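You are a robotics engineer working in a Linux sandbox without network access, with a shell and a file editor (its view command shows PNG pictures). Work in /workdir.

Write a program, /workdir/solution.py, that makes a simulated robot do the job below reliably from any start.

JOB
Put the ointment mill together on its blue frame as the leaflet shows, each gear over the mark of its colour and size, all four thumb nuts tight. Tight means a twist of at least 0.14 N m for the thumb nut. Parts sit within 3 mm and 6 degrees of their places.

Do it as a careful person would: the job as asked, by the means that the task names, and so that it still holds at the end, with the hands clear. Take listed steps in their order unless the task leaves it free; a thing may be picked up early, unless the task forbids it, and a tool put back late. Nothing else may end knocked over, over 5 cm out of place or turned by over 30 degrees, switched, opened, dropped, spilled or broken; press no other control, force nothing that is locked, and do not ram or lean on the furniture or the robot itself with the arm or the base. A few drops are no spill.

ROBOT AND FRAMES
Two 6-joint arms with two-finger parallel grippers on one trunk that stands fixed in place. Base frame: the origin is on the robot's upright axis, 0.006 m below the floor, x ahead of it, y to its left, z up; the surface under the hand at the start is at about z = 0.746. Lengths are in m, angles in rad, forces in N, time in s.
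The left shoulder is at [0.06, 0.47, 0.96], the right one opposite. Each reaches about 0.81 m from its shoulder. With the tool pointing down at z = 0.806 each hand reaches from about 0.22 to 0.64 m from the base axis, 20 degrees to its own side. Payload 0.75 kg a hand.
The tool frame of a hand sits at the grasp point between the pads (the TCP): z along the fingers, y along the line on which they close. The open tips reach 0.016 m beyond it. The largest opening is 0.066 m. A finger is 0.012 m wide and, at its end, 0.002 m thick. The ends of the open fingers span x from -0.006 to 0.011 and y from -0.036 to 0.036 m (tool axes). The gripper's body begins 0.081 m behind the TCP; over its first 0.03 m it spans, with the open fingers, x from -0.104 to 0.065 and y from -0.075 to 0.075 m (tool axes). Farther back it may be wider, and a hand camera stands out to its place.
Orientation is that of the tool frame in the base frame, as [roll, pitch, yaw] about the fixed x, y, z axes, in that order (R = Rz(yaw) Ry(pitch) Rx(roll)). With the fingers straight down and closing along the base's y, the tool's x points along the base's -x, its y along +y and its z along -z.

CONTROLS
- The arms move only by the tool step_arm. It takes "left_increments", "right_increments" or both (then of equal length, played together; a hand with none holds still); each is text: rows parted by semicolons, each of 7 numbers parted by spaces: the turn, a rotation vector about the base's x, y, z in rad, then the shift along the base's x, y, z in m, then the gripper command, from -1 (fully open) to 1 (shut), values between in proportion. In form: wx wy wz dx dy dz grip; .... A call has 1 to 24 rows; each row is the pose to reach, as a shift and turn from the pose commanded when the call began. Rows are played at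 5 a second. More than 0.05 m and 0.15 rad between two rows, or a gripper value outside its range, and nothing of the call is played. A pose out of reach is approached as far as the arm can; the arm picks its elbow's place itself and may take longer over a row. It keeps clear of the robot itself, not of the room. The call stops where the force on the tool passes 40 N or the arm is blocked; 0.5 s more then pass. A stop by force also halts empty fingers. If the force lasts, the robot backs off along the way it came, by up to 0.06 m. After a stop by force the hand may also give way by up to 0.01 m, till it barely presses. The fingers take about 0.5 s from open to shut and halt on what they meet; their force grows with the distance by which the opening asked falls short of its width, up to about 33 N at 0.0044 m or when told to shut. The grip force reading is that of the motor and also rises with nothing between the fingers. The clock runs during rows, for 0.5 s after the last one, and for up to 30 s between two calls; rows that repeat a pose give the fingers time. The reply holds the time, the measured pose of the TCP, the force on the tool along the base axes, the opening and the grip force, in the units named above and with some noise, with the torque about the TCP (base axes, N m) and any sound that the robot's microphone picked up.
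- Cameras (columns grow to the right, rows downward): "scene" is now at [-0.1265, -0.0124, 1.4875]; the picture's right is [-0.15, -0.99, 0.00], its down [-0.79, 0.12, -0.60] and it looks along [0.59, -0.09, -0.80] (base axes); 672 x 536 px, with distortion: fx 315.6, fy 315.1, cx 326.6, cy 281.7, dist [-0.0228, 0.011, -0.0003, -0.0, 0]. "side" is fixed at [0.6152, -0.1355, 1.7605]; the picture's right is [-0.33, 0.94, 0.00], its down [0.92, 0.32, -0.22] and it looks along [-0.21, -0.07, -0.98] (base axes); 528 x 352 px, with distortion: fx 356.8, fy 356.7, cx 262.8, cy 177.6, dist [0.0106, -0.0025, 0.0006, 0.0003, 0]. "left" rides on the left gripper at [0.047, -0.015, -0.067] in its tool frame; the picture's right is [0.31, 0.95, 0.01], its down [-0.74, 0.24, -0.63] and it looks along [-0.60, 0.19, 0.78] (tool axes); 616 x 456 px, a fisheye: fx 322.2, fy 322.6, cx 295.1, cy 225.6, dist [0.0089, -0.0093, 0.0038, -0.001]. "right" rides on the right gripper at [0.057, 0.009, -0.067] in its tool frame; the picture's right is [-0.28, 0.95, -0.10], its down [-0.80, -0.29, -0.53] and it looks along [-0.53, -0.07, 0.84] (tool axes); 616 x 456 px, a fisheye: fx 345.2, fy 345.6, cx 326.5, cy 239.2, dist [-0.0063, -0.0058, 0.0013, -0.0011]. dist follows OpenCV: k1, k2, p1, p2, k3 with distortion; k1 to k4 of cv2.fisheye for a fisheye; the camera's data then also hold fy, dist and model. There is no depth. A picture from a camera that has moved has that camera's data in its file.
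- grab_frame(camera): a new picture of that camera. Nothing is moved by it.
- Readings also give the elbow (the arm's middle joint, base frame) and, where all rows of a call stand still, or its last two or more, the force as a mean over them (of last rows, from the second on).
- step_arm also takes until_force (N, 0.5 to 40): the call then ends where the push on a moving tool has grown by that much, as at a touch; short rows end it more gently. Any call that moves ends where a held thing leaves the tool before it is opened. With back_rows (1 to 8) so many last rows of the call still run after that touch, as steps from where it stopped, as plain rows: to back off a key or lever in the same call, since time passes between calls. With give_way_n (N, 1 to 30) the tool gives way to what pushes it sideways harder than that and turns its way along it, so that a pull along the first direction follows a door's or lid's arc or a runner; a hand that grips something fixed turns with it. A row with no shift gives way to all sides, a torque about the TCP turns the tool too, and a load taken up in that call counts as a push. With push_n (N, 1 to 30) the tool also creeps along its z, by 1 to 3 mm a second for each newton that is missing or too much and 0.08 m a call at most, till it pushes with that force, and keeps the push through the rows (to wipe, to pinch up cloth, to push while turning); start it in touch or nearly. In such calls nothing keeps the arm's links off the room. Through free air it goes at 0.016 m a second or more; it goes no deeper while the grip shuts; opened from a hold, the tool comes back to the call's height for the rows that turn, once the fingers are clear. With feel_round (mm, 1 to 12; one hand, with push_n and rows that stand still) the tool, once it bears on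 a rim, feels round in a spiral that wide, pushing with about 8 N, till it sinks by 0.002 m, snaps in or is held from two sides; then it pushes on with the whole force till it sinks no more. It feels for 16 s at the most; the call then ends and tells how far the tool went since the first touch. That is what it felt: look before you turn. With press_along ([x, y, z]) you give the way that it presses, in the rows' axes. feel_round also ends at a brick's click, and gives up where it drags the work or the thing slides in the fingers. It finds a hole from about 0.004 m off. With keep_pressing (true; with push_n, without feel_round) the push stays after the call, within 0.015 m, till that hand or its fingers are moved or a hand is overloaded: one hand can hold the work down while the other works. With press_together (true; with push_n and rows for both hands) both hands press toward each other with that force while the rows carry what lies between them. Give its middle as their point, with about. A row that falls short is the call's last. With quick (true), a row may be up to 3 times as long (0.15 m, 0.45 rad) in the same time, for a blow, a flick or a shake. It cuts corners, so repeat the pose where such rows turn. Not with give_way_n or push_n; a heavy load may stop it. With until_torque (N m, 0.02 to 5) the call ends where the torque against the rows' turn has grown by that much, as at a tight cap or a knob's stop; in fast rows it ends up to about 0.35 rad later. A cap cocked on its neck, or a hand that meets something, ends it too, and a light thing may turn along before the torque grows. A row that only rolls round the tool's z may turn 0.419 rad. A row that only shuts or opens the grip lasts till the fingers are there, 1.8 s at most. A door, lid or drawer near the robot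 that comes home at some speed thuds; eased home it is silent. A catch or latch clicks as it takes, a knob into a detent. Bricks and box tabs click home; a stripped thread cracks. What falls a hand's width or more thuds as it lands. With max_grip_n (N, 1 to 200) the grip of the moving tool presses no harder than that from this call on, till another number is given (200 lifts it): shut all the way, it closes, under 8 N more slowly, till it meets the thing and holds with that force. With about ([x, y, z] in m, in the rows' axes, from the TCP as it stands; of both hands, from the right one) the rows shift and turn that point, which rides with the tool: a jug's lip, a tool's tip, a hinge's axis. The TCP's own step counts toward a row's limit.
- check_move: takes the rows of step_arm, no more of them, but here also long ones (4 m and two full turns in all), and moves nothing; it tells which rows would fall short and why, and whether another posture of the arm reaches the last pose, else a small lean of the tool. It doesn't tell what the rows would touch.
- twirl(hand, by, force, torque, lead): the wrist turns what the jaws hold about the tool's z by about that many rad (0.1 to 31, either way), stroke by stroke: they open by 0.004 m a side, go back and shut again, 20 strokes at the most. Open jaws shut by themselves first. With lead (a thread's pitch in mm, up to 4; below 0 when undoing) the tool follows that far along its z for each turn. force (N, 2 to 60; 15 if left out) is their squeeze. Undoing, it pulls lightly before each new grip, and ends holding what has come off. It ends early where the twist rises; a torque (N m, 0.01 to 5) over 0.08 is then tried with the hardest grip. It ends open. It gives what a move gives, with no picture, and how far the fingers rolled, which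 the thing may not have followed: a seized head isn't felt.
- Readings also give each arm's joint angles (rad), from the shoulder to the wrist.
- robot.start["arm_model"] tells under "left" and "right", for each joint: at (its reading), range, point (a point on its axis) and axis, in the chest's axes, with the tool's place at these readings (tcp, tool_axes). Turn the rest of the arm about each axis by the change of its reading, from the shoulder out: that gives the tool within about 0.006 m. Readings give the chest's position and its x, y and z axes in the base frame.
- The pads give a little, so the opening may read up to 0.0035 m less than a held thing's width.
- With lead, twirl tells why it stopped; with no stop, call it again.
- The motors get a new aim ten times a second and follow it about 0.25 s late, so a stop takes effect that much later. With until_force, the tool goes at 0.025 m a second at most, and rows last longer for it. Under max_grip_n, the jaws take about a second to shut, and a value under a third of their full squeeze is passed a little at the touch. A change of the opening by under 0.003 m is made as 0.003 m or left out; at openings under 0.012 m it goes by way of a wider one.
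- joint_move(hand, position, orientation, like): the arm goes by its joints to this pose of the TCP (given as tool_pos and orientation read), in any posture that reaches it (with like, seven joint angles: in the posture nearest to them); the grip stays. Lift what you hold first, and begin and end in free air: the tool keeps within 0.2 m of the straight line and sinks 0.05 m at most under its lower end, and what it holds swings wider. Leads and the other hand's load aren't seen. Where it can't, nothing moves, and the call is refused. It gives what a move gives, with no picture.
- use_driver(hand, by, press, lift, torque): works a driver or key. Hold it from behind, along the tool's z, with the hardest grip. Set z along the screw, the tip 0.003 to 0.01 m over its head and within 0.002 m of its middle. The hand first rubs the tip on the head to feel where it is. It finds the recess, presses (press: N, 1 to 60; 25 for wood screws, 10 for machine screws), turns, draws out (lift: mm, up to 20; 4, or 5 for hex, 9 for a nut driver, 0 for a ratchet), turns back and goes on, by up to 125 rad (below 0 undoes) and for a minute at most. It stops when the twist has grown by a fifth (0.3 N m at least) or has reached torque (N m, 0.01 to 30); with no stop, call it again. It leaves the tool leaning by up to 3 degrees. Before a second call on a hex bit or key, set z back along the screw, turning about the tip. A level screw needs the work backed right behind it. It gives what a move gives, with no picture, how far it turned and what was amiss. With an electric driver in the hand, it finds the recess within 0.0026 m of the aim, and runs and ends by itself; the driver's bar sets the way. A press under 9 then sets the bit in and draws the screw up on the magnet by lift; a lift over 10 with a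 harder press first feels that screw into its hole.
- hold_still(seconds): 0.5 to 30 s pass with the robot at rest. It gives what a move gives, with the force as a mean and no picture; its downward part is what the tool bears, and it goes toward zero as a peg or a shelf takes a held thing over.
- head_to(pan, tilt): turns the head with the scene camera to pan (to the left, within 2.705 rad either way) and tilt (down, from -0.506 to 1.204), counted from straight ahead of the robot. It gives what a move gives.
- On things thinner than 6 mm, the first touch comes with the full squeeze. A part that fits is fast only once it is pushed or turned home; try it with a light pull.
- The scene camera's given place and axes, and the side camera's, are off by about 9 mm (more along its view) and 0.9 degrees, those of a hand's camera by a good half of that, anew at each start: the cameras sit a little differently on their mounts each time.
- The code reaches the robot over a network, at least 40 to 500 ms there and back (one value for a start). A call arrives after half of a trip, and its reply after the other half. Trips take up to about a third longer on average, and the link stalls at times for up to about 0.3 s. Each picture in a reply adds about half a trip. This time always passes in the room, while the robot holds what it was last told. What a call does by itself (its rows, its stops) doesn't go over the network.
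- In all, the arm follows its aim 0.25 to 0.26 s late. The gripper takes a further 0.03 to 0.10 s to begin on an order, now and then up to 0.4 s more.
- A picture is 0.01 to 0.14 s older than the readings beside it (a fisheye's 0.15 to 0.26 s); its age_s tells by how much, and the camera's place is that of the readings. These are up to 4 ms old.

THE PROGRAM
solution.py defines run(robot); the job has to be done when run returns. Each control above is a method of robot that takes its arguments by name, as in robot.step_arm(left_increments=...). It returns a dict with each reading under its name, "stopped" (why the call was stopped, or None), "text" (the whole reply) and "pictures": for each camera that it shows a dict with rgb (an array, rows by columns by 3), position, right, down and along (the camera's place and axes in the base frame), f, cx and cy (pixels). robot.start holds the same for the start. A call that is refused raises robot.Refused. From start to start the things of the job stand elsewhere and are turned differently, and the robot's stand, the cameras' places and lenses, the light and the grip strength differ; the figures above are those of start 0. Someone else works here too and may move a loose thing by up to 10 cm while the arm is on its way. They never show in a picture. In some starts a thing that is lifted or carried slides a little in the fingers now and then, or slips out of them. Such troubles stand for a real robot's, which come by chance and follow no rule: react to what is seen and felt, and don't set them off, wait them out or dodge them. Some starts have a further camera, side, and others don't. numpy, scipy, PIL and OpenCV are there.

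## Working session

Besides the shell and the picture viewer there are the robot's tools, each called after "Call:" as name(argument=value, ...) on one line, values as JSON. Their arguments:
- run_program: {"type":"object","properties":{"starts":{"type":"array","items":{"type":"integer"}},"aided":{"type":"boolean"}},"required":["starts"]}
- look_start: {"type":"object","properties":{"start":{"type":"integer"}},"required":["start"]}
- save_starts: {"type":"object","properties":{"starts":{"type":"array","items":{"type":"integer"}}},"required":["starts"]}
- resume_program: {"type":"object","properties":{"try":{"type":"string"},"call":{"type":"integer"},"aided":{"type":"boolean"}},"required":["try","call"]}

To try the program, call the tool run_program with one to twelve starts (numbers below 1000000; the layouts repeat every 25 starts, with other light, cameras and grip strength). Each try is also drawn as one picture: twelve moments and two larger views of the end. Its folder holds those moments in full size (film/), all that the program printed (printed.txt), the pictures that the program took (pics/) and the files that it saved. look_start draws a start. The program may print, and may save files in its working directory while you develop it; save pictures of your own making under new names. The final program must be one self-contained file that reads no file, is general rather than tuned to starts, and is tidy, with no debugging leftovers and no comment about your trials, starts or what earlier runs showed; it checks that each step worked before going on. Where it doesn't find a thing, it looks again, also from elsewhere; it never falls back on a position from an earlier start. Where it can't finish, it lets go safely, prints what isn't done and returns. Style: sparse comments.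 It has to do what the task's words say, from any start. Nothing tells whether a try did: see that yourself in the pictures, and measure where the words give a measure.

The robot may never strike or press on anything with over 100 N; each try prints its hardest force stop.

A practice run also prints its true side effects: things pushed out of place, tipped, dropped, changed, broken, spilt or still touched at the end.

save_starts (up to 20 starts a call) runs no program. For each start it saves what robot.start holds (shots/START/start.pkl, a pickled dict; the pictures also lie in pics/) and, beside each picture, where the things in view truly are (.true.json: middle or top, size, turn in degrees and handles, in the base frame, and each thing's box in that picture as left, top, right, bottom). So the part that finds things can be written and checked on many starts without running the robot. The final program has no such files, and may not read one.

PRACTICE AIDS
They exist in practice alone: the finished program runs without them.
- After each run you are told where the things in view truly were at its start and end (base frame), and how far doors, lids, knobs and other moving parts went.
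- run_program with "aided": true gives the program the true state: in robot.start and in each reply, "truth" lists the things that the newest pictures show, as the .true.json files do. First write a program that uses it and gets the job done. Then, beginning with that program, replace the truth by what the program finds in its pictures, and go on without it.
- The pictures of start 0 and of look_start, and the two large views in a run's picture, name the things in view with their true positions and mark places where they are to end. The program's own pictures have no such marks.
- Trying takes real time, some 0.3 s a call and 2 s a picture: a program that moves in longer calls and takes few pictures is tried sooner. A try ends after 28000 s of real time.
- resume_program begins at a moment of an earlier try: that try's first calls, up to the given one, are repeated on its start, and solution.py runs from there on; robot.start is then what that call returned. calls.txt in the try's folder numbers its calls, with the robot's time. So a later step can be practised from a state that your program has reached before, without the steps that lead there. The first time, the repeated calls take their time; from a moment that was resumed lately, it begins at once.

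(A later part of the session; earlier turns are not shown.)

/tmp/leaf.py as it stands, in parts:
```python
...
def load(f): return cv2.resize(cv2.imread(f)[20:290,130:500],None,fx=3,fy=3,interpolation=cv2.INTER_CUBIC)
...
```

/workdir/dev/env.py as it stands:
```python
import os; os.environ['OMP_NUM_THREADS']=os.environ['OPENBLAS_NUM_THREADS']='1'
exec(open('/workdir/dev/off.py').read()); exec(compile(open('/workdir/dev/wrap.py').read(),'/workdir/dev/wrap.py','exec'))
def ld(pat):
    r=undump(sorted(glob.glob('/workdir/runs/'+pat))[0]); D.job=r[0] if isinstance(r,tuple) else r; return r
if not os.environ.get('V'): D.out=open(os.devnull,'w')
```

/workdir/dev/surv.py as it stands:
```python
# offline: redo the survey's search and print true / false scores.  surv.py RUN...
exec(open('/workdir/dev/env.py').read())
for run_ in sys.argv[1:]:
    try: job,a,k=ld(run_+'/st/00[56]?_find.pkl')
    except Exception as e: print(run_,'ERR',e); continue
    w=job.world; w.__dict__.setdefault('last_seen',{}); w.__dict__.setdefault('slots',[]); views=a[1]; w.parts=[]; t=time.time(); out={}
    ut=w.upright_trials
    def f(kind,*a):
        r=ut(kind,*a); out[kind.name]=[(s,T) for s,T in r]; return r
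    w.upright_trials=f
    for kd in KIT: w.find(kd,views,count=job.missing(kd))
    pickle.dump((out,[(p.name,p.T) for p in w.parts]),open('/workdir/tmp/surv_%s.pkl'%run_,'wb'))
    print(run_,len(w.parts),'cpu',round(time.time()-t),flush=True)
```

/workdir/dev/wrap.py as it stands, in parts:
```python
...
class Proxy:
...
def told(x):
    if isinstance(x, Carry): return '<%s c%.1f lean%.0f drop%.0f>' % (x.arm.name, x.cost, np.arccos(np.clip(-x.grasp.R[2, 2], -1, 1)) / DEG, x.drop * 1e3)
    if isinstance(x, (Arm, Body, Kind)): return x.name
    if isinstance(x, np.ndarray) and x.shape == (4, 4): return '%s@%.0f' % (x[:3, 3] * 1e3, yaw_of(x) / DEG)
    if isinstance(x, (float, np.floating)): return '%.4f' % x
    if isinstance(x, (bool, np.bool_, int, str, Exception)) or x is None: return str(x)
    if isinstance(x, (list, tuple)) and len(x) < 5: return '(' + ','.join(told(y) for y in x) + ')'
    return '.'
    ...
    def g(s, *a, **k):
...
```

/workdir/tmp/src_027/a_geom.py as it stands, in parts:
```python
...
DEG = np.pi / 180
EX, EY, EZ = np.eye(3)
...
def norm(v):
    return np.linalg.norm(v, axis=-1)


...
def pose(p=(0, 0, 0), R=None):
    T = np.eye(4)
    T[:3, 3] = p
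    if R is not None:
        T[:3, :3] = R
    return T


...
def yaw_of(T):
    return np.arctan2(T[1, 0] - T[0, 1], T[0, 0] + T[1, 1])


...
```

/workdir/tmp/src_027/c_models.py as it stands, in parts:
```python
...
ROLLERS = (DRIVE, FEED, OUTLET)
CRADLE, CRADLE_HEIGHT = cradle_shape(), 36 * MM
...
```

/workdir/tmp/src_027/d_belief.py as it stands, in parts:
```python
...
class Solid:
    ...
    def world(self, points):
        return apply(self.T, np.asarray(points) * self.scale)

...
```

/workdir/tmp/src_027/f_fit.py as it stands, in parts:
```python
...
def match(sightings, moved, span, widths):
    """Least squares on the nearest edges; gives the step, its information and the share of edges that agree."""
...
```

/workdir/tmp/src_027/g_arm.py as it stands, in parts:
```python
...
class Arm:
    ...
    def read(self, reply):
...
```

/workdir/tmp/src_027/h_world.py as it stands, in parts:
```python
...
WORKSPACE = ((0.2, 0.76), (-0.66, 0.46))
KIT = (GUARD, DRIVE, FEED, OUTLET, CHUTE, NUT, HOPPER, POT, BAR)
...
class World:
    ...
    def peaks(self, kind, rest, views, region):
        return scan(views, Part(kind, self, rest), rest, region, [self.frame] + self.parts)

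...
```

```bash
cd /workdir && cat > dev/lifts.py <<'EOF'
# table of roller lifts: elbow bend, reach, rise, forces, stops that followed
import re,glob,sys,numpy as np
rows=[]
for d in sorted(glob.glob('/workdir/runs/'+sys.argv[1]+'*')):
    try: log=open(d+'/log.txt').read().split('\n'); mv={int(l.split()[0]):l for l in open(d+'/moves.txt')}
    except Exception: continue
    cur=None
    for i,l in enumerate(log):
        m=re.match(r'\s*(\d+)\s+\d+\s+pick (\w+) roller <(\w+) c([\d.]+) lean(\d+)',l)
        if m: cur=m; q3=None; continue
        if not cur: continue
        m=re.search(r'q3 ([\d.]+)',l)
        if m: q3=float(m[1])
        m=re.match(r'\s*(\d+).*=set_grip \w+ 0.00',l)
        if m:
            n=int(m[1]); g=lambda n:[np.array(x.split(),float) for x in re.findall(r'\[([^\]]*)\]',mv[n])]
            try: p0=g(n)[0]; p1,F=g(n+1)[:2]
            except Exception: cur=None; continue
            st=[x for x in log[i:i+14] if '!!' in x and int(x.split()[0])<n+12]
            s=1 if cur[3]=='left' else -1
            rows.append((q3,d.split('/')[-1],cur[2],cur[4],cur[5],np.hypot(p0[0]-60,p0[1]-470*s),p1[2]-p0[2],np.linalg.norm(F),''.join('F' if 'force' in x else 'S' if 'left the' in x else '?' for x in st)))
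            cur=None
for r in sorted(rows,key=lambda r:r[0] or 0)[:int(sys.argv[2])]: print('q3 %.2f %s %s c%s lean%s reach %.0f rise %.1f F %.0f %s'%r)
print([r[0] for r in rows if r[-1]], len(rows))
EOF
python3 dev/lifts.py "02[1-7]" 45
```

```text
q3 0.32 026_start2 drive c7.3 lean14 reach 635 rise 25.8 F 31 
q3 0.43 023_start2 drive c2.9 lean14 reach 630 rise 20.1 F 13 
q3 0.54 027_start209 drive c0.7 lean31 reach 632 rise 21.6 F 23 
q3 0.55 025_start6 drive c0.8 lean17 reach 646 rise 15.5 F 12 F
q3 0.55 026_start18 drive c1.5 lean17 reach 646 rise 0.5 F 8 FF
q3 0.55 026_start23 outlet c3.5 lean110 reach 627 rise 20.8 F 13 
q3 0.56 023_start9 drive c0.8 lean31 reach 632 rise 20.3 F 14 
q3 0.56 027_start203 drive c0.5 lean21 reach 642 rise 22.9 F 21 
q3 0.57 024_start23 drive c1.2 lean17 reach 637 rise 19.8 F 14 
q3 0.58 022_start7 drive c0.4 lean17 reach 642 rise 9.2 F 13 F
q3 0.58 023_start3 drive c0.4 lean17 reach 639 rise 22.3 F 13 
q3 0.58 027_start204 drive c0.6 lean17 reach 638 rise 3.3 F 37 FS
q3 0.59 021_start22 drive c0.5 lean17 reach 636 rise 10.4 F 11 
q3 0.60 024_start20 drive c0.5 lean21 reach 635 rise 19.8 F 15 
q3 0.61 021_start13 drive c0.6 lean17 reach 631 rise 11.2 F 14 
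q3 0.61 022_start3 drive c0.3 lean17 reach 636 rise 12.1 F 12 
q3 0.62 022_start12 drive c0.3 lean17 reach 637 rise 10.0 F 12 
q3 0.62 022_start4 drive c0.4 lean17 reach 639 rise 4.9 F 21 FFF
q3 0.62 023_start1 drive c1.0 lean17 reach 638 rise 18.8 F 13 
q3 0.62 026_start20 drive c0.3 lean17 reach 639 rise 23.9 F 24 F
q3 0.62 026_start23 drive c1.5 lean24 reach 635 rise 22.5 F 18 
q3 0.62 026_start24 drive c0.4 lean17 reach 635 rise 19.9 F 13 F
q3 0.63 026_start1 drive c0.4 lean17 reach 638 rise 22.3 F 17 
q3 0.63 027_start208 drive c0.4 lean17 reach 641 rise 2.1 F 37 F
q3 0.64 024_start16 drive c0.7 lean24 reach 635 rise 19.2 F 11 
q3 0.64 024_start19 drive c0.5 lean24 reach 640 rise 18.8 F 14 FF
q3 0.65 026_start23 feed c3.3 lean17 reach 532 rise 23.3 F 11 
q3 0.67 024_start17 drive c0.3 lean17 reach 619 rise 24.8 F 27 
q3 0.67 024_start23 feed c3.2 lean17 reach 530 rise 22.7 F 11 
q3 0.67 026_start23 outlet c3.6 lean61 reach 539 rise 24.2 F 12 
q3 0.68 027_start206 drive c0.5 lean17 reach 640 rise 20.1 F 12 
q3 0.69 026_start11 drive c0.5 lean24 reach 645 rise 0.6 F 5 FF
q3 0.70 021_start8 drive c0.5 lean24 reach 640 rise 8.6 F 13 F
q3 0.70 022_start10 drive c1.0 lean24 reach 637 rise 10.0 F 12 
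q3 0.70 023_start0 drive c0.6 lean24 reach 630 rise 21.5 F 12 
q3 0.70 023_start11 drive c0.5 lean24 reach 646 rise 3.8 F 37 F
q3 0.70 024_start18 drive c0.2 lean14 reach 623 rise 19.4 F 13 
q3 0.70 026_start17 drive c0.3 lean17 reach 621 rise 19.0 F 12 
q3 0.73 022_start3 outlet c1.5 lean42 reach 654 rise 15.9 F 24 F
q3 0.73 024_start21 drive c0.3 lean17 reach 628 rise 20.0 F 12 
q3 0.73 027_start207 drive c0.4 lean24 reach 643 rise 20.3 F 13 
q3 0.74 022_start6 drive c0.8 lean31 reach 640 rise 11.3 F 12 F
q3 0.74 023_start15 drive c0.4 lean24 reach 647 rise 19.1 F 12 
q3 0.74 023_start5 drive c0.3 lean17 reach 621 rise 21.3 F 11 
q3 0.74 027_start210 drive c0.7 lean17 reach 624 rise 20.5 F 12 
[1.09, 0.7, 0.73, 0.62, 0.74, 0.58, 0.7, 0.64, 0.55, 0.69, 0.55, 0.62, 0.62, 0.58, 0.79, 0.63] 133
```

```bash
cd /workdir && python3 dev/lifts.py "02[1-7]" 200 | sort -k8,8nr | awk '{printf "%s/%s/%s/%s/%s  ", $8, substr($4,1,1), $2, $10, $13} NR%6==0 {print ""}' | head -14; echo; for r in runs/027*; do echo $r; grep -E "=find .* roller|shift_cradle|return_cradle" $r/log.txt | sed 's/  */ /g' | cut -c1-140| head -6; done
```

```text
661/o/0.81/22.6/  660/o/0.92/23.9/  659/o/0.94/20.8/  654/o/0.73/15.9/F  647/d/0.74/19.1/  647/o/1.08/26.0/  
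646/d/0.55/15.5/F  646/d/0.55/0.5/FF  646/d/0.70/3.8/F  646/o/0.87/20.5/  646/o/1.01/23.2/  645/d/0.69/0.6/FF  
643/d/0.73/20.3/  643/o/0.99/23.3/  642/d/0.56/22.9/  642/d/0.58/9.2/F  641/d/0.63/2.1/F  641/d/0.75/19.7/  
640/d/0.64/18.8/FF  640/d/0.68/20.1/  640/d/0.70/8.6/F  640/d/0.74/11.3/F  639/d/0.58/22.3/  639/d/0.62/4.9/FFF  
639/d/0.62/23.9/F  639/d/0.79/8.0/FF  639/o/0.88/21.9/  638/d/0.58/3.3/FS  638/d/0.62/18.8/  638/d/0.63/22.3/  
638/o/0.88/21.5/  638/o/1.02/24.1/  637/d/0.57/19.8/  637/d/0.62/10.0/  637/d/0.70/10.0/  636/d/0.59/10.4/  
636/d/0.61/12.1/  635/d/0.32/25.8/  635/d/0.60/19.8/  635/d/0.62/22.5/  635/d/0.62/19.9/F  635/d/0.64/19.2/  
635/o/0.96/19.7/  634/o/1.03/25.3/  633/o/1.13/22.2/  632/d/0.54/21.6/  632/d/0.56/20.3/  632/o/1.03/22.0/  
631/d/0.61/11.2/  631/o/1.16/14.5/  630/d/0.43/20.1/  630/d/0.70/21.5/  630/o/0.96/12.2/  628/d/0.73/20.0/  
627/o/0.55/20.8/  626/o/1.09/21.8/  626/o/1.10/20.6/  624/d/0.74/20.5/  623/d/0.70/19.4/  622/d/0.75/21.2/  
621/d/0.70/19.0/  621/d/0.74/21.3/  619/d/0.67/24.8/  616/o/1.19/17.3/  615/o/0.87/13.8/  615/o/1.09/22.3/  
614/o/1.19/16.5/  613/d/0.80/9.2/  613/o/0.98/25.0/  610/o/1.23/24.9/  602/o/1.24/24.4/  599/o/1.15/25.7/  
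591/o/1.33/23.9/  590/o/1.33/26.3/  589/o/1.36/16.2/  589/o/1.37/27.9/  585/o/0.78/22.4/  585/o/0.80/21.6/  
584/o/1.36/26.9/  583/o/1.26/27.9/  583/o/1.31/24.0/  574/o/1.34/25.7/  574/o/1.44/16.9/  570/o/1.35/26.6/  

runs/027_start203
 56 99 =find drive roller [691.1 115.9 771.7]@-81
 56 99 =find feed roller [576. 95.6 772.4]@-80
 56 99 =find outlet roller [634.7 105.5 771.9]@-81
 88 165 shift_cradle ([613.9 115.7 737.4]@-81,[593.9 125.7 737.4]@-81,[573.9 135.7 737.4]@-81,[553.9 145.7 737.4]@-81)
 348 538 return_cradle
 348 538 shift_cradle ([575.7 135. 737.4]@-81,[595.9 124.8 737.4]@-81,[616.1 114.7 737.4]@-81)
runs/027_start204
 60 114 =find drive roller [664.4 186.4 772.8]@-100
 60 114 =find feed roller [543.8 209.1 773. ]@-100
 60 114 =find outlet roller [604. 198.6 773.1]@-100
 60 114 shift_cradle ([594.1 218.1 737. ]@-100,[584.1 238.1 737. ]@-100)
 223 399 =find drive roller [643.9 210.9 774.2]@-106
 277 535 =find drive roller [648.9 209.2 776.3]@-106
runs/027_start205
 58 104 =find drive roller [630.4 209.2 782. ]@-92
 58 104 =find feed roller [515.7 214.2 782.4]@-92
 58 104 =find outlet roller [573.8 210.7 782.6]@-92
 235 377 return_cradle
runs/027_start206
 59 114 =find drive roller [656. 80.2 773.8]@-91
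 59 114 =find feed roller [541.1 83.8 775.1]@-91
 59 114 =find outlet roller [599.3 80.9 774.8]@-91
 89 182 shift_cradle ([578.8 86.6 740.6]@-91,[558.8 91.6 740.6]@-91,[538.8 96.6 740.6]@-91,[518.8 101.6 740.6]@-91)
 304 517 return_cradle
 304 517 shift_cradle ([539.5 97.7 740.6]@-91,[559.5 92.3 740.6]@-91,[579.5 86.9 740.6]@-91)
runs/027_start207
 59 120 =find drive roller [648.2 139.6 784.1]@-81
 59 120 =find feed roller [530.4 119.9 784.3]@-80
 59 120 =find outlet roller [589.3 129.6 784.3]@-81
 112 243 shift_cradle ([576.8 149.7 749.2]@-81,[564.3 169.7 749.2]@-81)
 312 558 return_cradle
 312 558 shift_cradle ([575.2 146.8 749.2]@-81,[589.3 129.7 749.2]@-81)
runs/027_start208
 58 105 =find drive roller [641.3 218.8 780.8]@-91
 58 105 =find feed roller [519.4 215.9 780.9]@-91
 58 105 =find outlet roller [580.3 214.8 780.9]@-91
 195 343 return_cradle
runs/027_start209
 58 104 =find drive roller [593.5 68.5 774.7]@-99
 58 104 =find feed roller [479.6 86.2 774.7]@-99
 58 104 =find outlet roller [536.2 76.4 774.7]@-99
 58 104 shift_cradle ([528.9 97.1 741. ]@-99,[521.4 117.1 741. ]@-99)
 393 601 return_cradle
 393 601 shift_cradle ([526.6 94.6 741. ]@-99,[536.4 77.1 741. ]@-99)
runs/027_start210
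 57 110 =find drive roller [575. 69.9 781.4]@-106
 57 110 =find feed roller [464.2 103.7 781.9]@-106
 57 110 =find outlet roller [519.6 86. 782.1]@-106
 57 110 shift_cradle ([514.6 106.5 747.8]@-106,[509.6 126.5 747.8]@-106)
 345 613 return_cradle
 345 613 shift_cradle ([512. 103.8 747.8]@-106,[519.6 86.5 747.8]@-106)
```

```bash
cd /workdir && sleep 560; cat tmp/sA.txt tmp/sB.txt | wc -l
```

```text
26
```

```bash
cd /workdir && sleep 60; cat tmp/sA.txt tmp/sB.txt | awk '$2!=14' ; cat > dev/survstat.py <<'EOF'
import pickle,glob,numpy as np,collections
T=collections.defaultdict(list);F=collections.defaultdict(list);R=collections.defaultdict(list)
for f in sorted(glob.glob('/workdir/tmp/surv_*.pkl')):
    out,parts=pickle.load(open(f,'rb')); n=f.split('start')[1][:-4]
    for k,tr in out.items():
        P=[p for name,p in parts if name==k and not (k=='clamp bar' and p[0,3]>0.71)]
        for p in P:
            near=[(s,i) for i,(s,t) in enumerate(tr) if np.linalg.norm(t[:2,3]-p[:2,3])<0.004]
            T[k].append((max(near)[0],n)); R[k].append(min(i for s,i in near))
        far=[(s,n,int(t[0,3]*1e3),int(t[1,3]*1e3),int(1e3*min([9]+[np.linalg.norm(t[:2,3]-p[:2,3]) for p in P]))) for s,t in tr if all(np.linalg.norm(t[:2,3]-p[:2,3])>0.03 for p in P)]
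        if far: F[k].append(max(far))
for k in T:
    print(k,'\n  true',' '.join('%.2f(%s)'%x for x in sorted(T[k])[:8]),'median %.2f'%np.median([x[0] for x in T[k]]),'ranks',sorted(R[k])[-6:]); print('  false',' '.join('%.2f(%s:%d,%d d%d)'%x for x in sorted(F[k])[::-1][:7]))
EOF
python3 dev/survstat.py
```

```text
024_start20 13 cpu 52
guard 
  true 0.61(5) 0.63(24) 0.65(9) 0.65(204) 0.65(24) 0.66(206) 0.67(20) 0.68(18) median 0.80 ranks [4, 4, 4, 4, 4, 5]
  false 0.55(3:576,-393 d31) 0.51(18:603,-299 d31) 0.49(5:573,-293 d32) 0.49(21:467,-360 d42) 0.48(205:576,-294 d32) 0.48(18:541,-309 d32) 0.47(24:494,-372 d34)
drive roller 
  true 0.58(17) 0.58(17) 0.59(21) 0.59(3) 0.60(20) 0.61(1) 0.62(16) 0.62(1) median 0.64 ranks [0, 0, 0, 1, 2, 4]
  false 0.00(9:755,-5 d177) 0.00(5:665,220 d37) 0.00(3:760,69 d81) 0.00(24:745,44 d87) 0.00(24:745,44 d87) 0.00(23:730,320 d119) 0.00(23:685,215 d31)
feed roller 
  true 0.57(21) 0.60(17) 0.60(17) 0.60(3) 0.62(16) 0.63(24) 0.63(9) 0.63(24) median 0.65 ranks [0, 0, 0, 0, 1, 1]
  false 0.44(20:659,150 d116) 0.00(9:550,154 d96) 0.00(5:625,-395 d619) 0.00(3:760,79 d184) 0.00(24:760,114 d189) 0.00(24:645,119 d74) 0.00(23:720,199 d185)
outlet roller 
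  true 0.56(21) 0.60(17) 0.60(17) 0.61(3) 0.62(203) 0.63(24) 0.64(24) 0.64(18) median 0.66 ranks [0, 0, 0, 0, 1, 4]
  false 0.62(20:659,150 d58) 0.31(0:652,33 d110) 0.00(9:745,119 d212) 0.00(5:745,-640 d868) 0.00(3:760,-55 d203) 0.00(24:754,39 d146) 0.00(24:750,109 d120)
chute 
  true 0.74(21) 0.77(24) 0.77(24) 0.79(19) 0.80(1) 0.80(1) 0.80(9) 0.80(17) median 0.84 ranks [0, 0, 0, 0, 0, 0]
  false 0.48(23:733,-140 d320) 0.46(23:733,-140 d320) 0.41(2:382,-225 d86) 0.40(1:283,-308 d149) 0.39(2:379,-221 d83) 0.39(203:414,-338 d138) 0.38(1:284,-311 d148)
thumb nut 
  true 0.80(24) 0.81(24) 0.81(17) 0.82(17) 0.82(1) 0.82(205) 0.82(9) 0.83(205) median 0.87 ranks [3, 3, 3, 3, 3, 3]
  false 0.61(2:371,-139 d264) 0.59(2:371,-138 d263) 0.53(15:283,-139 d193) 0.47(203:413,-331 d433) 0.46(23:554,-554 d743) 0.46(17:360,-331 d440) 0.46(17:361,-332 d442)
hopper 
  true 0.64(203) 0.65(21) 0.66(9) 0.66(3) 0.67(19) 0.67(205) 0.68(204) 0.68(11) median 0.70 ranks [0, 1, 3, 3, 4, 4]
  false 0.44(20:699,-650 d587) 0.42(2:716,-649 d517) 0.39(203:427,-649 d286) 0.38(21:732,0 d450) 0.38(205:711,-609 d461) 0.37(204:547,-156 d210) 0.37(17:524,-290 d164)
pot 
  true 0.67(24) 0.69(17) 0.69(17) 0.70(24) 0.71(204) 0.72(1) 0.73(23) 0.73(203) median 0.77 ranks [0, 0, 0, 0, 3, 3]
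  false 0.59(23:693,-619 d755) 0.58(23:693,-620 d755) 0.53(5:754,-613 d793) 0.53(204:754,-618 d825) 0.51(21:666,-645 d792) 0.49(1:761,-390 d516) 0.48(1:762,-390 d516)
clamp bar 
  true 0.69(2) 0.69(2) 0.70(205) 0.71(2) 0.71(21) 0.71(24) 0.71(24) 0.72(0) median 0.77 ranks [4, 4, 5, 6, 14, 16]
  false 0.63(17:487,-282 d52) 0.63(17:487,-282 d52) 0.61(5:538,-185 d45) 0.60(11:617,-260 d32) 0.59(19:507,-329 d50) 0.58(11:618,-259 d35) 0.56(204:499,-225 d47)
```

```bash
cd /workdir; pgrep -fa surv.py; cat tmp/sA.txt tmp/sB.txt | wc -l; cat tmp/sA.txt tmp/sB.txt | awk '$2!=14'; diff -rq src tmp/src_027; python3 dev/survstat.py
```

```text
32
024_start20 13 cpu 52
027_start207 13 cpu 50
guard 
  true 0.61(5) 0.63(24) 0.64(208) 0.65(9) 0.65(204) 0.65(24) 0.66(206) 0.67(209) median 0.80 ranks [4, 4, 4, 4, 4, 5]
  false 0.55(3:576,-393 d31) 0.51(18:603,-299 d31) 0.49(5:573,-293 d32) 0.49(21:467,-360 d42) 0.48(205:576,-294 d32) 0.48(18:541,-309 d32) 0.47(24:494,-372 d34)
drive roller 
  true 0.58(17) 0.58(17) 0.59(210) 0.59(21) 0.59(3) 0.60(20) 0.61(1) 0.62(16) median 0.65 ranks [0, 0, 1, 2, 3, 4]
  false 0.00(9:755,-5 d177) 0.00(5:665,220 d37) 0.00(3:760,69 d81) 0.00(24:745,44 d87) 0.00(24:745,44 d87) 0.00(23:730,320 d119) 0.00(23:685,215 d31)
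feed roller 
  true 0.57(21) 0.60(17) 0.60(17) 0.60(3) 0.62(16) 0.63(24) 0.63(9) 0.63(24) median 0.66 ranks [0, 0, 0, 0, 1, 1]
  false 0.44(20:659,150 d116) 0.00(9:550,154 d96) 0.00(5:625,-395 d619) 0.00(3:760,79 d184) 0.00(24:760,114 d189) 0.00(24:645,119 d74) 0.00(23:720,199 d185)
outlet roller 
  true 0.56(21) 0.60(17) 0.60(17) 0.61(3) 0.62(210) 0.62(203) 0.63(24) 0.64(24) median 0.65 ranks [0, 0, 0, 0, 1, 4]
  false 0.62(20:659,150 d58) 0.31(0:652,33 d110) 0.00(9:745,119 d212) 0.00(5:745,-640 d868) 0.00(3:760,-55 d203) 0.00(24:754,39 d146) 0.00(24:750,109 d120)
chute 
  true 0.74(21) 0.77(24) 0.77(24) 0.79(19) 0.80(1) 0.80(1) 0.80(9) 0.80(17) median 0.84 ranks [0, 0, 0, 0, 0, 0]
  false 0.48(23:733,-140 d320) 0.46(23:733,-140 d320) 0.41(2:382,-225 d86) 0.40(1:283,-308 d149) 0.39(2:379,-221 d83) 0.39(209:365,-408 d91) 0.39(203:414,-338 d138)
thumb nut 
  true 0.78(209) 0.80(24) 0.81(24) 0.81(17) 0.82(17) 0.82(209) 0.82(1) 0.82(205) median 0.87 ranks [3, 3, 3, 3, 3, 3]
  false 0.61(2:371,-139 d264) 0.59(2:371,-138 d263) 0.53(15:283,-139 d193) 0.50(210:295,-420 d360) 0.47(207:327,-321 d433) 0.47(203:413,-331 d433) 0.46(23:554,-554 d743)
hopper 
  true 0.64(203) 0.65(21) 0.66(209) 0.66(9) 0.66(3) 0.67(19) 0.67(205) 0.68(204) median 0.70 ranks [1, 2, 3, 3, 4, 4]
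  false 0.44(20:699,-650 d587) 0.42(2:716,-649 d517) 0.39(203:427,-649 d286) 0.39(210:525,-309 d261) 0.38(21:732,0 d450) 0.38(205:711,-609 d461) 0.37(204:547,-156 d210)
pot 
  true 0.67(24) 0.69(17) 0.69(210) 0.69(17) 0.70(24) 0.71(204) 0.72(1) 0.73(23) median 0.76 ranks [0, 0, 0, 0, 3, 3]
  false 0.59(23:693,-619 d755) 0.58(23:693,-620 d755) 0.53(5:754,-613 d793) 0.53(204:754,-618 d825) 0.52(208:754,-38 d373) 0.51(21:666,-645 d792) 0.49(1:761,-390 d516)
clamp bar 
  true 0.69(2) 0.69(2) 0.70(205) 0.71(2) 0.71(21) 0.71(24) 0.71(24) 0.72(0) median 0.78 ranks [4, 4, 5, 6, 14, 16]
  false 0.63(17:487,-282 d52) 0.63(17:487,-282 d52) 0.61(5:538,-185 d45) 0.60(208:534,-226 d49) 0.60(11:617,-260 d32) 0.59(19:507,-329 d50) 0.58(11:618,-259 d35)
```

```bash
cd /workdir && cat > dev/pk.py <<'EOF'
exec(open('/workdir/dev/env.py').read())
for run_,kd in [x.split(':') for x in sys.argv[1:]]:
    job,a,k=ld(run_+'/st/00[56]?_find.pkl'); w=job.world; views=a[1]; kind=globals()[kd]
    w.parts=[p for p in w.parts if KIT.index(p.kind)<KIT.index(kind)]
    rest=pose(EZ*(w.height+CRADLE_HEIGHT*w.size*(kind in ROLLERS)))
    P=w.peaks(kind,rest,views,WORKSPACE)
    print(run_,kd,len(P)); print('  '.join('%.2f(%d,%d@%d)'%(s,*T[:2,3]*1e3,yaw_of(T)/DEG) for s,T in P[:24]))
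    e=ld(run_+'/ck_*rollers.pkl') if glob.glob('/workdir/runs/'+run_+'/ck_*rollers.pkl') else None
    if e: print('later',[told(p.T) for p in e.world.parts if p.kind is kind], 'frame',told(w.frame.T))
EOF
python3 dev/pk.py 027_start208:BAR 027_start207:BAR 024_start20:DRIVE; grep "=find" runs/024_start20/log.txt | head -12 | sed 's/  */ /g' | cut -c1-140; cat src/e_view.py
```

```text
027_start208 BAR 62
0.28(755,350@92)  0.28(585,-225@92)  0.27(325,340@92)  0.26(705,350@92)  0.26(715,39@0)  0.26(280,335@92)  0.26(370,340@92)  0.25(745,330@92)  0.25(720,-125@0)  0.25(710,-165@175)  0.25(275,315@92)  0.25(720,-145@0)  0.25(305,335@92)  0.25(535,-225@92)  0.24(565,-225@92)  0.24(555,345@92)  0.24(710,-195@0)  0.24(595,-180@92)  0.24(700,-125@9)  0.24(415,340@92)  0.23(235,375@19)  0.23(710,89@0)  0.23(230,400@19)  0.23(330,315@87)
027_start207 BAR 68
0.48(585,-310@87)  0.38(585,-200@92)  0.37(535,-205@92)  0.31(730,-240@0)  0.30(620,-310@87)  0.30(665,-310@92)  0.29(345,310@87)  0.29(315,310@87)  0.29(740,295@87)  0.28(760,274@87)  0.28(760,295@87)  0.27(620,-200@92)  0.27(740,274@87)  0.27(740,-25@0)  0.27(735,-265@0)  0.27(615,300@87)  0.26(730,-285@165)  0.26(540,-305@82)  0.26(705,295@87)  0.26(715,-320@82)  0.26(255,315@87)  0.26(740,-50@175)  0.25(740,0@0)  0.25(670,-200@92)
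later ['[ 585.7 -309.9  749. ]@-93', '[ 584.2 -201.3  749.1]@-87'] frame [514.8 -69.5 749.2]@-94
024_start20 DRIVE 65
0.31(545,134@-81)  0.24(600,145@-81)  0.12(720,-95@13)  0.11(690,-95@13)  0.10(690,9@9)  0.10(685,-45@-31)  0.10(670,-70@0)  0.09(715,4@13)  0.08(590,175@-18)  0.08(710,39@148)  0.08(730,-55@-27)  0.07(405,29@112)  0.07(560,-565@-76)  0.07(750,-80@-13)  0.07(560,114@-85)  0.07(630,-55@-4)  0.07(340,-90@72)  0.07(520,-600@-13)  0.06(705,-25@45)  0.06(625,24@31)  0.06(750,-35@-76)  0.06(760,-15@13)  0.06(540,-520@-67)  0.06(655,34@-103)
later ['[625.9 186.4 775.1]@-82'] frame [523.4 -66.8 741.4]@-86
 59 117 =find guard vs truth [-1. -3.5 0.6] yaw -77/-77 tilt 0/0 vs truth [-2.6 -3.8 0.5] yaw 92/92 tilt 0/0
 59 117 =find drive roller
 59 117 =find feed roller vs truth [-0.6 -4.6 0.8] yaw -82/-82 tilt 0/0
 59 117 =find outlet roller vs truth [ 3.8 -5.1 1.5] yaw -83/-82 tilt 1/0
 59 117 =find chute vs truth [-1.7 -3.7 1. ] yaw -13/-13 tilt 0/0
 59 117 =find thumb nut vs truth [-0.4 -4.1 1. ] yaw -0/172 tilt 0/0 vs truth [-0.2 -2.7 1. ] yaw -0/-168 tilt 0/0 vs truth [ 0.4 -5.5 1. ] 
 59 117 =find hopper vs truth [-1.3 -3.2 1.3] yaw 107/-73 tilt 0/0
 59 117 =find pot vs truth [ 0. -3.3 0.6] yaw -0/-85 tilt 0/0
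 59 117 =find clamp bar vs truth [5.9 1.4 1.2] yaw -67/-67 tilt 0/0 vs truth [-2.9 -4.7 1.3] yaw -79/-79 tilt 0/0
 69 167 =find drive roller
 79 190 =find drive roller
 89 209 =find drive roller
# ---------------------------------------------------------------- pictures

BINS = 8
# For each paint, the range of hue, saturation and brightness against the room's white.
COLOURS = (((178, 0.12, 0), (238, 1, 9)), ((36, 0.38, 0.3), (62, 1, 9)), ((-20, 0.35, 0), (20, 1, 9)),
           ((95, 0.25, 0), (160, 1, 9)), ((20, 0.33, 0), (52, 1, 9)), ((-60, 0, 0), (300, 0.22, 0.6)),
           ((-60, 0, 0.6), (300, 0.2, 9)), ((-60, 0, 0), (300, 0.22, 9)))


def camera_pose(picture):
    u, _, vt = np.linalg.svd(np.array([picture["right"], picture["down"], picture["along"]]).T)
    return pose(picture["position"], u @ vt)


def bin_of(normals):
    return np.rint(np.arctan2(normals[..., 1], normals[..., 0]) * BINS / np.pi).astype(int) % BINS


class View:
    """A picture with its lens, its camera and the parts of the robot that block it."""

    def __init__(self, picture, camera, blockers=()):
        self.camera, self.blockers, self.T = camera, list(blockers), camera.T
        self.rgb = np.ascontiguousarray(picture["rgb"], dtype=np.uint8)
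        self.size = np.array(self.rgb.shape[1::-1])
        self.focal = np.array([picture["f"], picture.get("fy", picture["f"])])
        self.centre = np.array([picture["cx"], picture["cy"]])
        self.fisheye = picture.get("model") == "fisheye"
        self.dist = np.r_[picture.get("dist", ()), np.zeros(5)]
        self.image = cv2.GaussianBlur(np.sqrt(self.rgb.astype(np.float32) + 12) * 20, (0, 0), 0.6)
        self.free = np.zeros(self.rgb.shape[:2], np.uint8)
        self.free[3:-3, 3:-3] = 1
        if self.fisheye:
            rows, columns = np.indices(self.free.shape)
            self.free[np.hypot(columns - self.size[0] / 2, rows - self.size[1] / 2) > 0.44 * norm(self.size)] = 0
        self.distances, self.paints = self._edge_distances(), self._paints()

    def _paints(self):
        smooth = cv2.GaussianBlur(self.rgb.astype(np.float32), (0, 0), 1) + 1
        pixels = smooth[::4, ::4].reshape(-1, 3)
        pixels = pixels[pixels.max(1) >= 0.7 * np.percentile(pixels.max(1), 90)]
        paleness = pixels.min(1) / pixels.max(1)
        hsv = cv2.cvtColor(smooth / np.median(pixels[paleness >= min(0.75, np.median(paleness))], 0), cv2.COLOR_RGB2HSV)
        hsv[..., 0] = (hsv[..., 0] + 60) % 360 - 60
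        return np.array([cv2.inRange(hsv, np.array(low, float), np.array(high, float)) > 0 for low, high in COLOURS])

    def _edge_distances(self):
        """For each direction, how many pixels it is to the nearest edge that runs that way."""
        smooth = cv2.GaussianBlur(self.image, (0, 0), 0.6)
        dx, dy = cv2.Sobel(smooth, cv2.CV_32F, 1, 0), cv2.Sobel(smooth, cv2.CV_32F, 0, 1)
        channel = np.hypot(dx, dy).argmax(2)[..., None]
        dx, dy = (np.take_along_axis(d, channel, 2)[..., 0] for d in (dx, dy))
        low = max(14.0, 2.5 * np.percentile(np.hypot(dx, dy), 30))
        edges = cv2.Canny((4 * dx).astype(np.int16), (4 * dy).astype(np.int16), 4 * low, 8 * low, L2gradient=True) > 0
        angle = np.arctan2(dy, dx)
        return np.array([cv2.distanceTransform(np.uint8(~edges | (abs(np.sin(angle - k * np.pi / BINS)) > 0.34)),
                                               cv2.DIST_L2, 3).clip(0, 200) for k in range(BINS)], np.float16)

    def uncovered(self, solids):
        rows, columns = np.mgrid[1:self.size[1]:3, 1:self.size[0]:3]
        far = self.eye + 2 * self.rays(np.c_[columns.ravel(), rows.ravel()])
        mask = cv2.resize(np.uint8(self.sees(far, solids).reshape(rows.shape)), self.size.tolist())
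        return cv2.erode(mask * self.free, np.ones((3, 3), np.uint8))

    def evidence(self, solids, width):
        """For each edge direction and each paint, what a pixel says for it where the solids don't explain it."""
        near = 1 / (1 + (np.float32(self.distances) / np.float32(width)) ** 2)
        edges = [layer - cv2.blur(layer, (int(10 * width) | 1,) * 2) for layer in near]
        return np.float16(np.concatenate([edges, self.paints - np.float32(0.6)]) * self.uncovered(solids))

    def refresh(self):
        self.T = self.camera.T
        return self

    def moved(self, T):
        """The same lens at another pose."""
        view = copy.copy(self)
        view.T = T
        return view

    @property
    def eye(self):
        return self.T[:3, 3]

    def _lens(self, points):
        x, y, z = np.moveaxis(points, -1, 0)
        k = self.dist
        if self.fisheye:
            r = np.maximum(np.hypot(x, y), 1e-9)
            angle = np.arctan2(r, z)
            a2 = np.minimum(angle * angle, 2)
            gain = angle * (1 + a2 * (k[0] + a2 * (k[1] + a2 * (k[2] + a2 * k[3])))) / r
            return np.stack([x * gain, y * gain], -1)
        x, y = x / np.maximum(z, 1e-3), y / np.maximum(z, 1e-3)
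        r2 = np.minimum(x * x + y * y, 3)
        gain = 1 + r2 * (k[0] + r2 * (k[1] + r2 * k[4])) + 2 * k[2] * y + 2 * k[3] * x
        return np.stack([x * gain + k[3] * r2, y * gain + k[2] * r2], -1)

    def project(self, points):
        return self._lens((points - self.eye) @ self.T[:3, :3]) * self.focal + self.centre

    def rays(self, pixels):
        wanted = (np.asarray(pixels, float) - self.centre) / self.focal
        guess = wanted.copy()
        for _ in range(5):
            r = np.maximum(norm(guess), 1e-9)[..., None]
            ray = np.concatenate([guess, r / np.tan(r) if self.fisheye else np.ones_like(r)], -1)
            guess = guess + wanted - self._lens(ray)
        return unit(ray) @ self.T[:3, :3].T

    def cell(self, pixels):
        index = np.clip(np.rint(pixels), 0, self.size - 1).astype(np.intp)
        return index[..., 1], index[..., 0]

    def shows(self, pixels):
        return self.free[self.cell(pixels)] > 0

    def sees(self, points, solids):
        keep = self.shows(self.project(points))
        for solid in solids:
            if keep.any():
                keep[keep] = ~solid.hides(self.eye, points[keep] + 2 * MM * unit(self.eye - points[keep]), 0.3 * MM)
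        return keep

    def edges(self, solid, others=(), framed=True):
        """The visible edge points of a solid: places, normals in the picture and weights."""
        points, tangents, weights = solid.shape.outline(solid.local(self.eye))
        points, tangents = solid.world(points), tangents @ solid.T[:3, :3].T
        spread = norm(np.cross(unit(points - self.eye), tangents))
        keep = (spread > 0.2) & (self.sees(points, others) if framed else True)
        points, tangents = points[keep], tangents[keep]
        along = unit(self.project(points + 1e-4 * tangents) - self.project(points))
        return points, along[:, ::-1] * [-1, 1], (weights * np.minimum(1, 1.5 * spread))[keep]

    def slopes(self, points, origin):
        """Pixels that each point moves for a shift, a turn about the base's origin and a growth from `origin`."""
        pixels = self.project(points)
        g = np.stack([self.project(points + 1e-5 * e) - pixels for e in np.eye(3)], 2) / 1e-5
        return np.concatenate([g, np.cross(points[:, None], g), g @ (points - origin)[..., None]], 2)

    def steps(self, pixels, normals, span, count=4):
        """Offsets and strengths (0 to 1) of the clearest changes of colour along each normal."""
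        offsets = np.arange(-span - 1.5, span + 1.6, 0.5)
        line = pixels[:, None] + offsets[:, None] * normals[:, None]
        along = (normals[:, ::-1] * [1, -1])[:, None]
        profile = sum(cv2.remap(self.image, (line + d * along).astype(np.float32), None, cv2.INTER_CUBIC,
                                borderMode=cv2.BORDER_REPLICATE) for d in (-1.5, -0.5, 0.5, 1.5)) / 4
        change = norm(profile[:, 2:] - profile[:, :-2]) / np.sqrt(3)
        before, here, after = change[:, :-2], change[:, 1:-1], change[:, 2:]
        nearby = cv2.dilate(change, np.ones((1, 11), np.uint8))[:, 1:-1]
        peak = (here > before) & (here >= after) & (here > 0.35 * nearby) & self.shows(line[:, 2:-2])
        place = offsets[2:-2] + 0.25 * (after - before) / np.maximum(2 * here - before - after, 1e-6)
        strength = np.where(peak, here, 0)
        best = np.argsort(-strength, 1)[:, :count]
        strength = np.take_along_axis(strength, best, 1)
        return np.where(strength > 0, np.take_along_axis(place, best, 1), 99), strength ** 2 / (strength ** 2 + 12)
```

```bash
cd /workdir && cat > dev/refinds.py <<'EOF'
import re,glob,sys,collections
rows=collections.defaultdict(list)
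for d in sorted(glob.glob('/workdir/runs/'+sys.argv[1]+'*')):
    try: log=open(d+'/log.txt').read().split('\n')
    except Exception: continue
    sc=collections.defaultdict(list); first=None
    for l in log:
        m=re.match(r'\s*(\d+)\s+\d+\s+=track ([a-z ]+) ([\d.]+) ',l)
        if m: sc[m[1],m[2]].append(float(m[3]))
        m=re.match(r'\s*(\d+)\s+\d+\s+=find ([a-z ]+?)( vs truth.*| \[.*|)$',l)
        if m:
            first=first or m[1]
            if m[1]!=first:
                t=re.findall(r'tilt (\d+)/',m[3])
                rows[m[2]].append('%.2f%s%s(%s)'%(max(sc[m[1],m[2]],default=0),'+' if m[3] else '-',('t'+t[0]) if t and t[0]!='0' else '',d.split('/')[-1].replace('_start',':')[1:]))
for k,v in rows.items(): print(k,' '.join(sorted(v)))
EOF
python3 dev/refinds.py "02[1-7]"
```

```text
feed roller 0.00-(21:14) 0.00-(21:14) 0.00-(21:14) 0.00-(21:14) 0.00-(21:14) 0.00-(21:14) 0.00-(21:14) 0.00-(21:14) 0.00-(21:14) 0.78+t29(26:2) 0.80+t24(26:18) 0.85+t112(26:2)
pot 0.00-(27:207) 0.63+(22:6) 0.63+(22:6) 0.64+(23:1) 0.71+(26:1) 0.75+(26:23) 0.77+(24:20) 0.78+(26:17) 0.78+(27:207) 0.82+(24:18)
thumb nut 0.00-(26:11) 0.41-(26:11) 0.73+t90(26:23) 0.86+(22:6) 0.86+(26:17) 0.87+(23:3) 0.87+t178(26:11) 0.88+(26:23) 0.90+(26:11) 0.90+(26:20) 0.90+(26:24) 0.91+(26:23) 0.91+(27:206)
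clamp bar 0.00-(22:7) 0.00-(22:7) 0.00-(22:7) 0.00-(22:7) 0.00-(22:7) 0.00-(22:7) 0.79+(26:1) 0.80+(22:7) 0.80+(23:11) 0.80+(26:24) 0.82+(26:17) 0.82+(27:206) 0.82+(27:207)
chute 0.00-(24:17) 0.00-(24:17) 0.00-(24:17) 0.00-(24:17) 0.00-(24:17) 0.00-(24:17) 0.00-(24:17) 0.00-(24:17) 0.00-(24:17) 0.00-(24:24) 0.00-(24:24) 0.00-(24:24) 0.00-(24:24) 0.00-(24:24) 0.00-(24:24) 0.00-(24:24) 0.00-(24:24) 0.00-(24:24) 0.64+(24:19) 0.65+(24:19) 0.74+(23:0) 0.77+(23:9) 0.77+t67(26:24) 0.79+t63(26:1) 0.79+t80(26:18) 0.82+t74(26:2) 0.83+(27:208) 0.84+t71(26:2) 0.84+t80(26:20) 0.84+t83(26:2)
drive roller 0.00-(24:20) 0.00-(24:20) 0.00-(24:20) 0.00-(24:20) 0.00-(24:20) 0.75+(27:204) 0.78+(27:204) 0.79+(24:20)
guard 0.00-(24:23) 0.00-(24:23) 0.00-(24:23) 0.00-(24:23) 0.00-(24:23) 0.00-(24:23) 0.00-(24:23) 0.00-(24:23) 0.00-(26:11) 0.00-(26:11) 0.00-(26:11) 0.00-(26:11) 0.00-(26:11) 0.00-(26:11) 0.00-(26:11) 0.00-(26:11) 0.00-(26:11) 0.00-(26:11) 0.00-(26:11) 0.00-(26:11) 0.00-(26:11) 0.00-(26:11) 0.00-(26:11) 0.00-(26:11) 0.00-(26:11) 0.00-(26:11) 0.00-(26:11) 0.00-(26:11) 0.00-(26:11) 0.00-(26:11) 0.00-(26:11) 0.00-(26:11) 0.00-(26:11) 0.00-(26:11) 0.00-(26:11) 0.00-(26:11) 0.00-(26:11) 0.00-(26:11) 0.00-(26:11) 0.00-(26:11) 0.00-(26:11) 0.00-(26:11) 0.00-(26:11) 0.00-(26:11) 0.00-(26:11) 0.00-(26:11) 0.00-(26:11) 0.00-(26:11) 0.00-(26:11) 0.00-(26:11) 0.00-(26:11) 0.00-(26:11) 0.00-(26:11) 0.00-(26:11) 0.00-(26:11) 0.00-(26:11) 0.00-(26:11) 0.00-(26:11) 0.00-(26:11) 0.00-(26:11) 0.00-(26:11) 0.00-(26:11) 0.00-(26:11) 0.00-(26:11) 0.00-(26:11) 0.00-(26:11) 0.00-(26:11) 0.00-(26:11) 0.00-(26:11) 0.00-(26:11) 0.00-(26:11) 0.00-(26:11) 0.00-(26:11) 0.00-(26:11) 0.00-(26:11) 0.00-(26:11) 0.00-(26:11) 0.00-(26:11) 0.00-(26:11) 0.00-(26:11) 0.00-(26:11) 0.00-(26:11) 0.00-(26:11) 0.00-(26:11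) 0.00-(26:11) 0.00-(26:11) 0.00-(26:11) 0.00-(26:11) 0.00-(26:11) 0.00-(26:11) 0.00-(26:11) 0.00-(26:11) 0.00-(26:11) 0.00-(26:11) 0.00-(26:11) 0.00-(26:11) 0.00-(26:11) 0.00-(26:11) 0.00-(26:11) 0.00-(26:11) 0.00-(26:11) 0.00-(26:11) 0.00-(26:11) 0.00-(26:11) 0.00-(26:11) 0.00-(26:11) 0.00-(26:11) 0.00-(26:11) 0.00-(26:11) 0.00-(26:11) 0.00-(26:11) 0.00-(26:11) 0.00-(26:11) 0.00-(26:11) 0.00-(26:11) 0.00-(26:11) 0.00-(26:11) 0.00-(26:11) 0.00-(26:11) 0.00-(26:11) 0.00-(26:11) 0.00-(26:17) 0.00-(26:17) 0.00-(26:17) 0.00-(26:17) 0.00-(26:17) 0.00-(26:17) 0.00-(26:17) 0.00-(26:17) 0.00-(26:17) 0.00-(26:17) 0.00-(26:17) 0.00-(26:17) 0.00-(26:17) 0.00-(26:17) 0.00-(26:17) 0.00-(26:17) 0.00-(26:17) 0.00-(26:17) 0.00-(26:17) 0.00-(26:17) 0.00-(26:17) 0.00-(26:17) 0.00-(26:17) 0.00-(26:17) 0.00-(26:17) 0.00-(26:17) 0.00-(26:17) 0.00-(26:17) 0.00-(26:17) 0.00-(26:17) 0.00-(26:17) 0.00-(26:17) 0.00-(26:17) 0.00-(26:17) 0.00-(26:17) 0.00-(26:17) 0.00-(26:17) 0.00-(26:17) 0.00-(26:17) 0.00-(26:17) 0.00-(26:17) 0.00-(26:17) 0.00-(26:17) 0.00-(26:17) 0.00-(26:17) 0.00-(26:17) 0.00-(26:17) 0.00-(26:17) 0.00-(26:17) 0.00-(26:17) 0.00-(26:17) 0.00-(26:17) 0.30-(26:11) 0.30-(26:11) 0.30-(26:11) 0.31-(26:11) 0.31-(26:11) 0.32-(26:11) 0.33-(26:11) 0.33-(26:11) 0.33-(26:17) 0.33-(26:17) 0.34-(26:11) 0.34-(26:11) 0.34-(26:17) 0.38-(26:17) 0.40-(26:17) 0.41-(26:17) 0.44-(26:17) 0.44-(26:17) 0.50-(26:11) 0.51-(26:11) 0.51-(26:11) 0.51-(26:11) 0.51-(26:11) 0.51-(26:11) 0.51-(26:11) 0.55-(26:17) 0.58-(26:17) 0.75+t93(26:17) 0.77+t105(26:17) 0.77-(26:17) 0.77-(26:17) 0.78+t90(26:1) 0.78-(26:11) 0.78-(26:11) 0.78-(26:11) 0.78-(26:11) 0.78-(26:11) 0.78-(26:17) 0.78-(26:17) 0.79-(26:11) 0.79-(26:11) 0.79-(26:11) 0.79-(26:11) 0.80+t75(26:17) 0.80-(26:11) 0.80-(26:11) 0.80-(26:11) 0.80-(26:17) 0.82+(26:2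) 0.82+t69(26:1) 0.82-(26:17) 0.82-(26:17) 0.83+(26:23) 0.83-(26:17) 0.83-(26:17) 0.83-(26:17) 0.84-(26:17) 0.86-(24:23)
outlet roller 0.72+t66(26:23) 0.76+t98(26:23) 0.80+t1(26:11)
hopper 0.64+t70(26:18) 0.65+t71(26:18) 0.67+t70(26:18) 0.67+t70(26:24) 0.68+t71(26:24) 0.72+t71(26:2) 0.80+t70(26:20)
```

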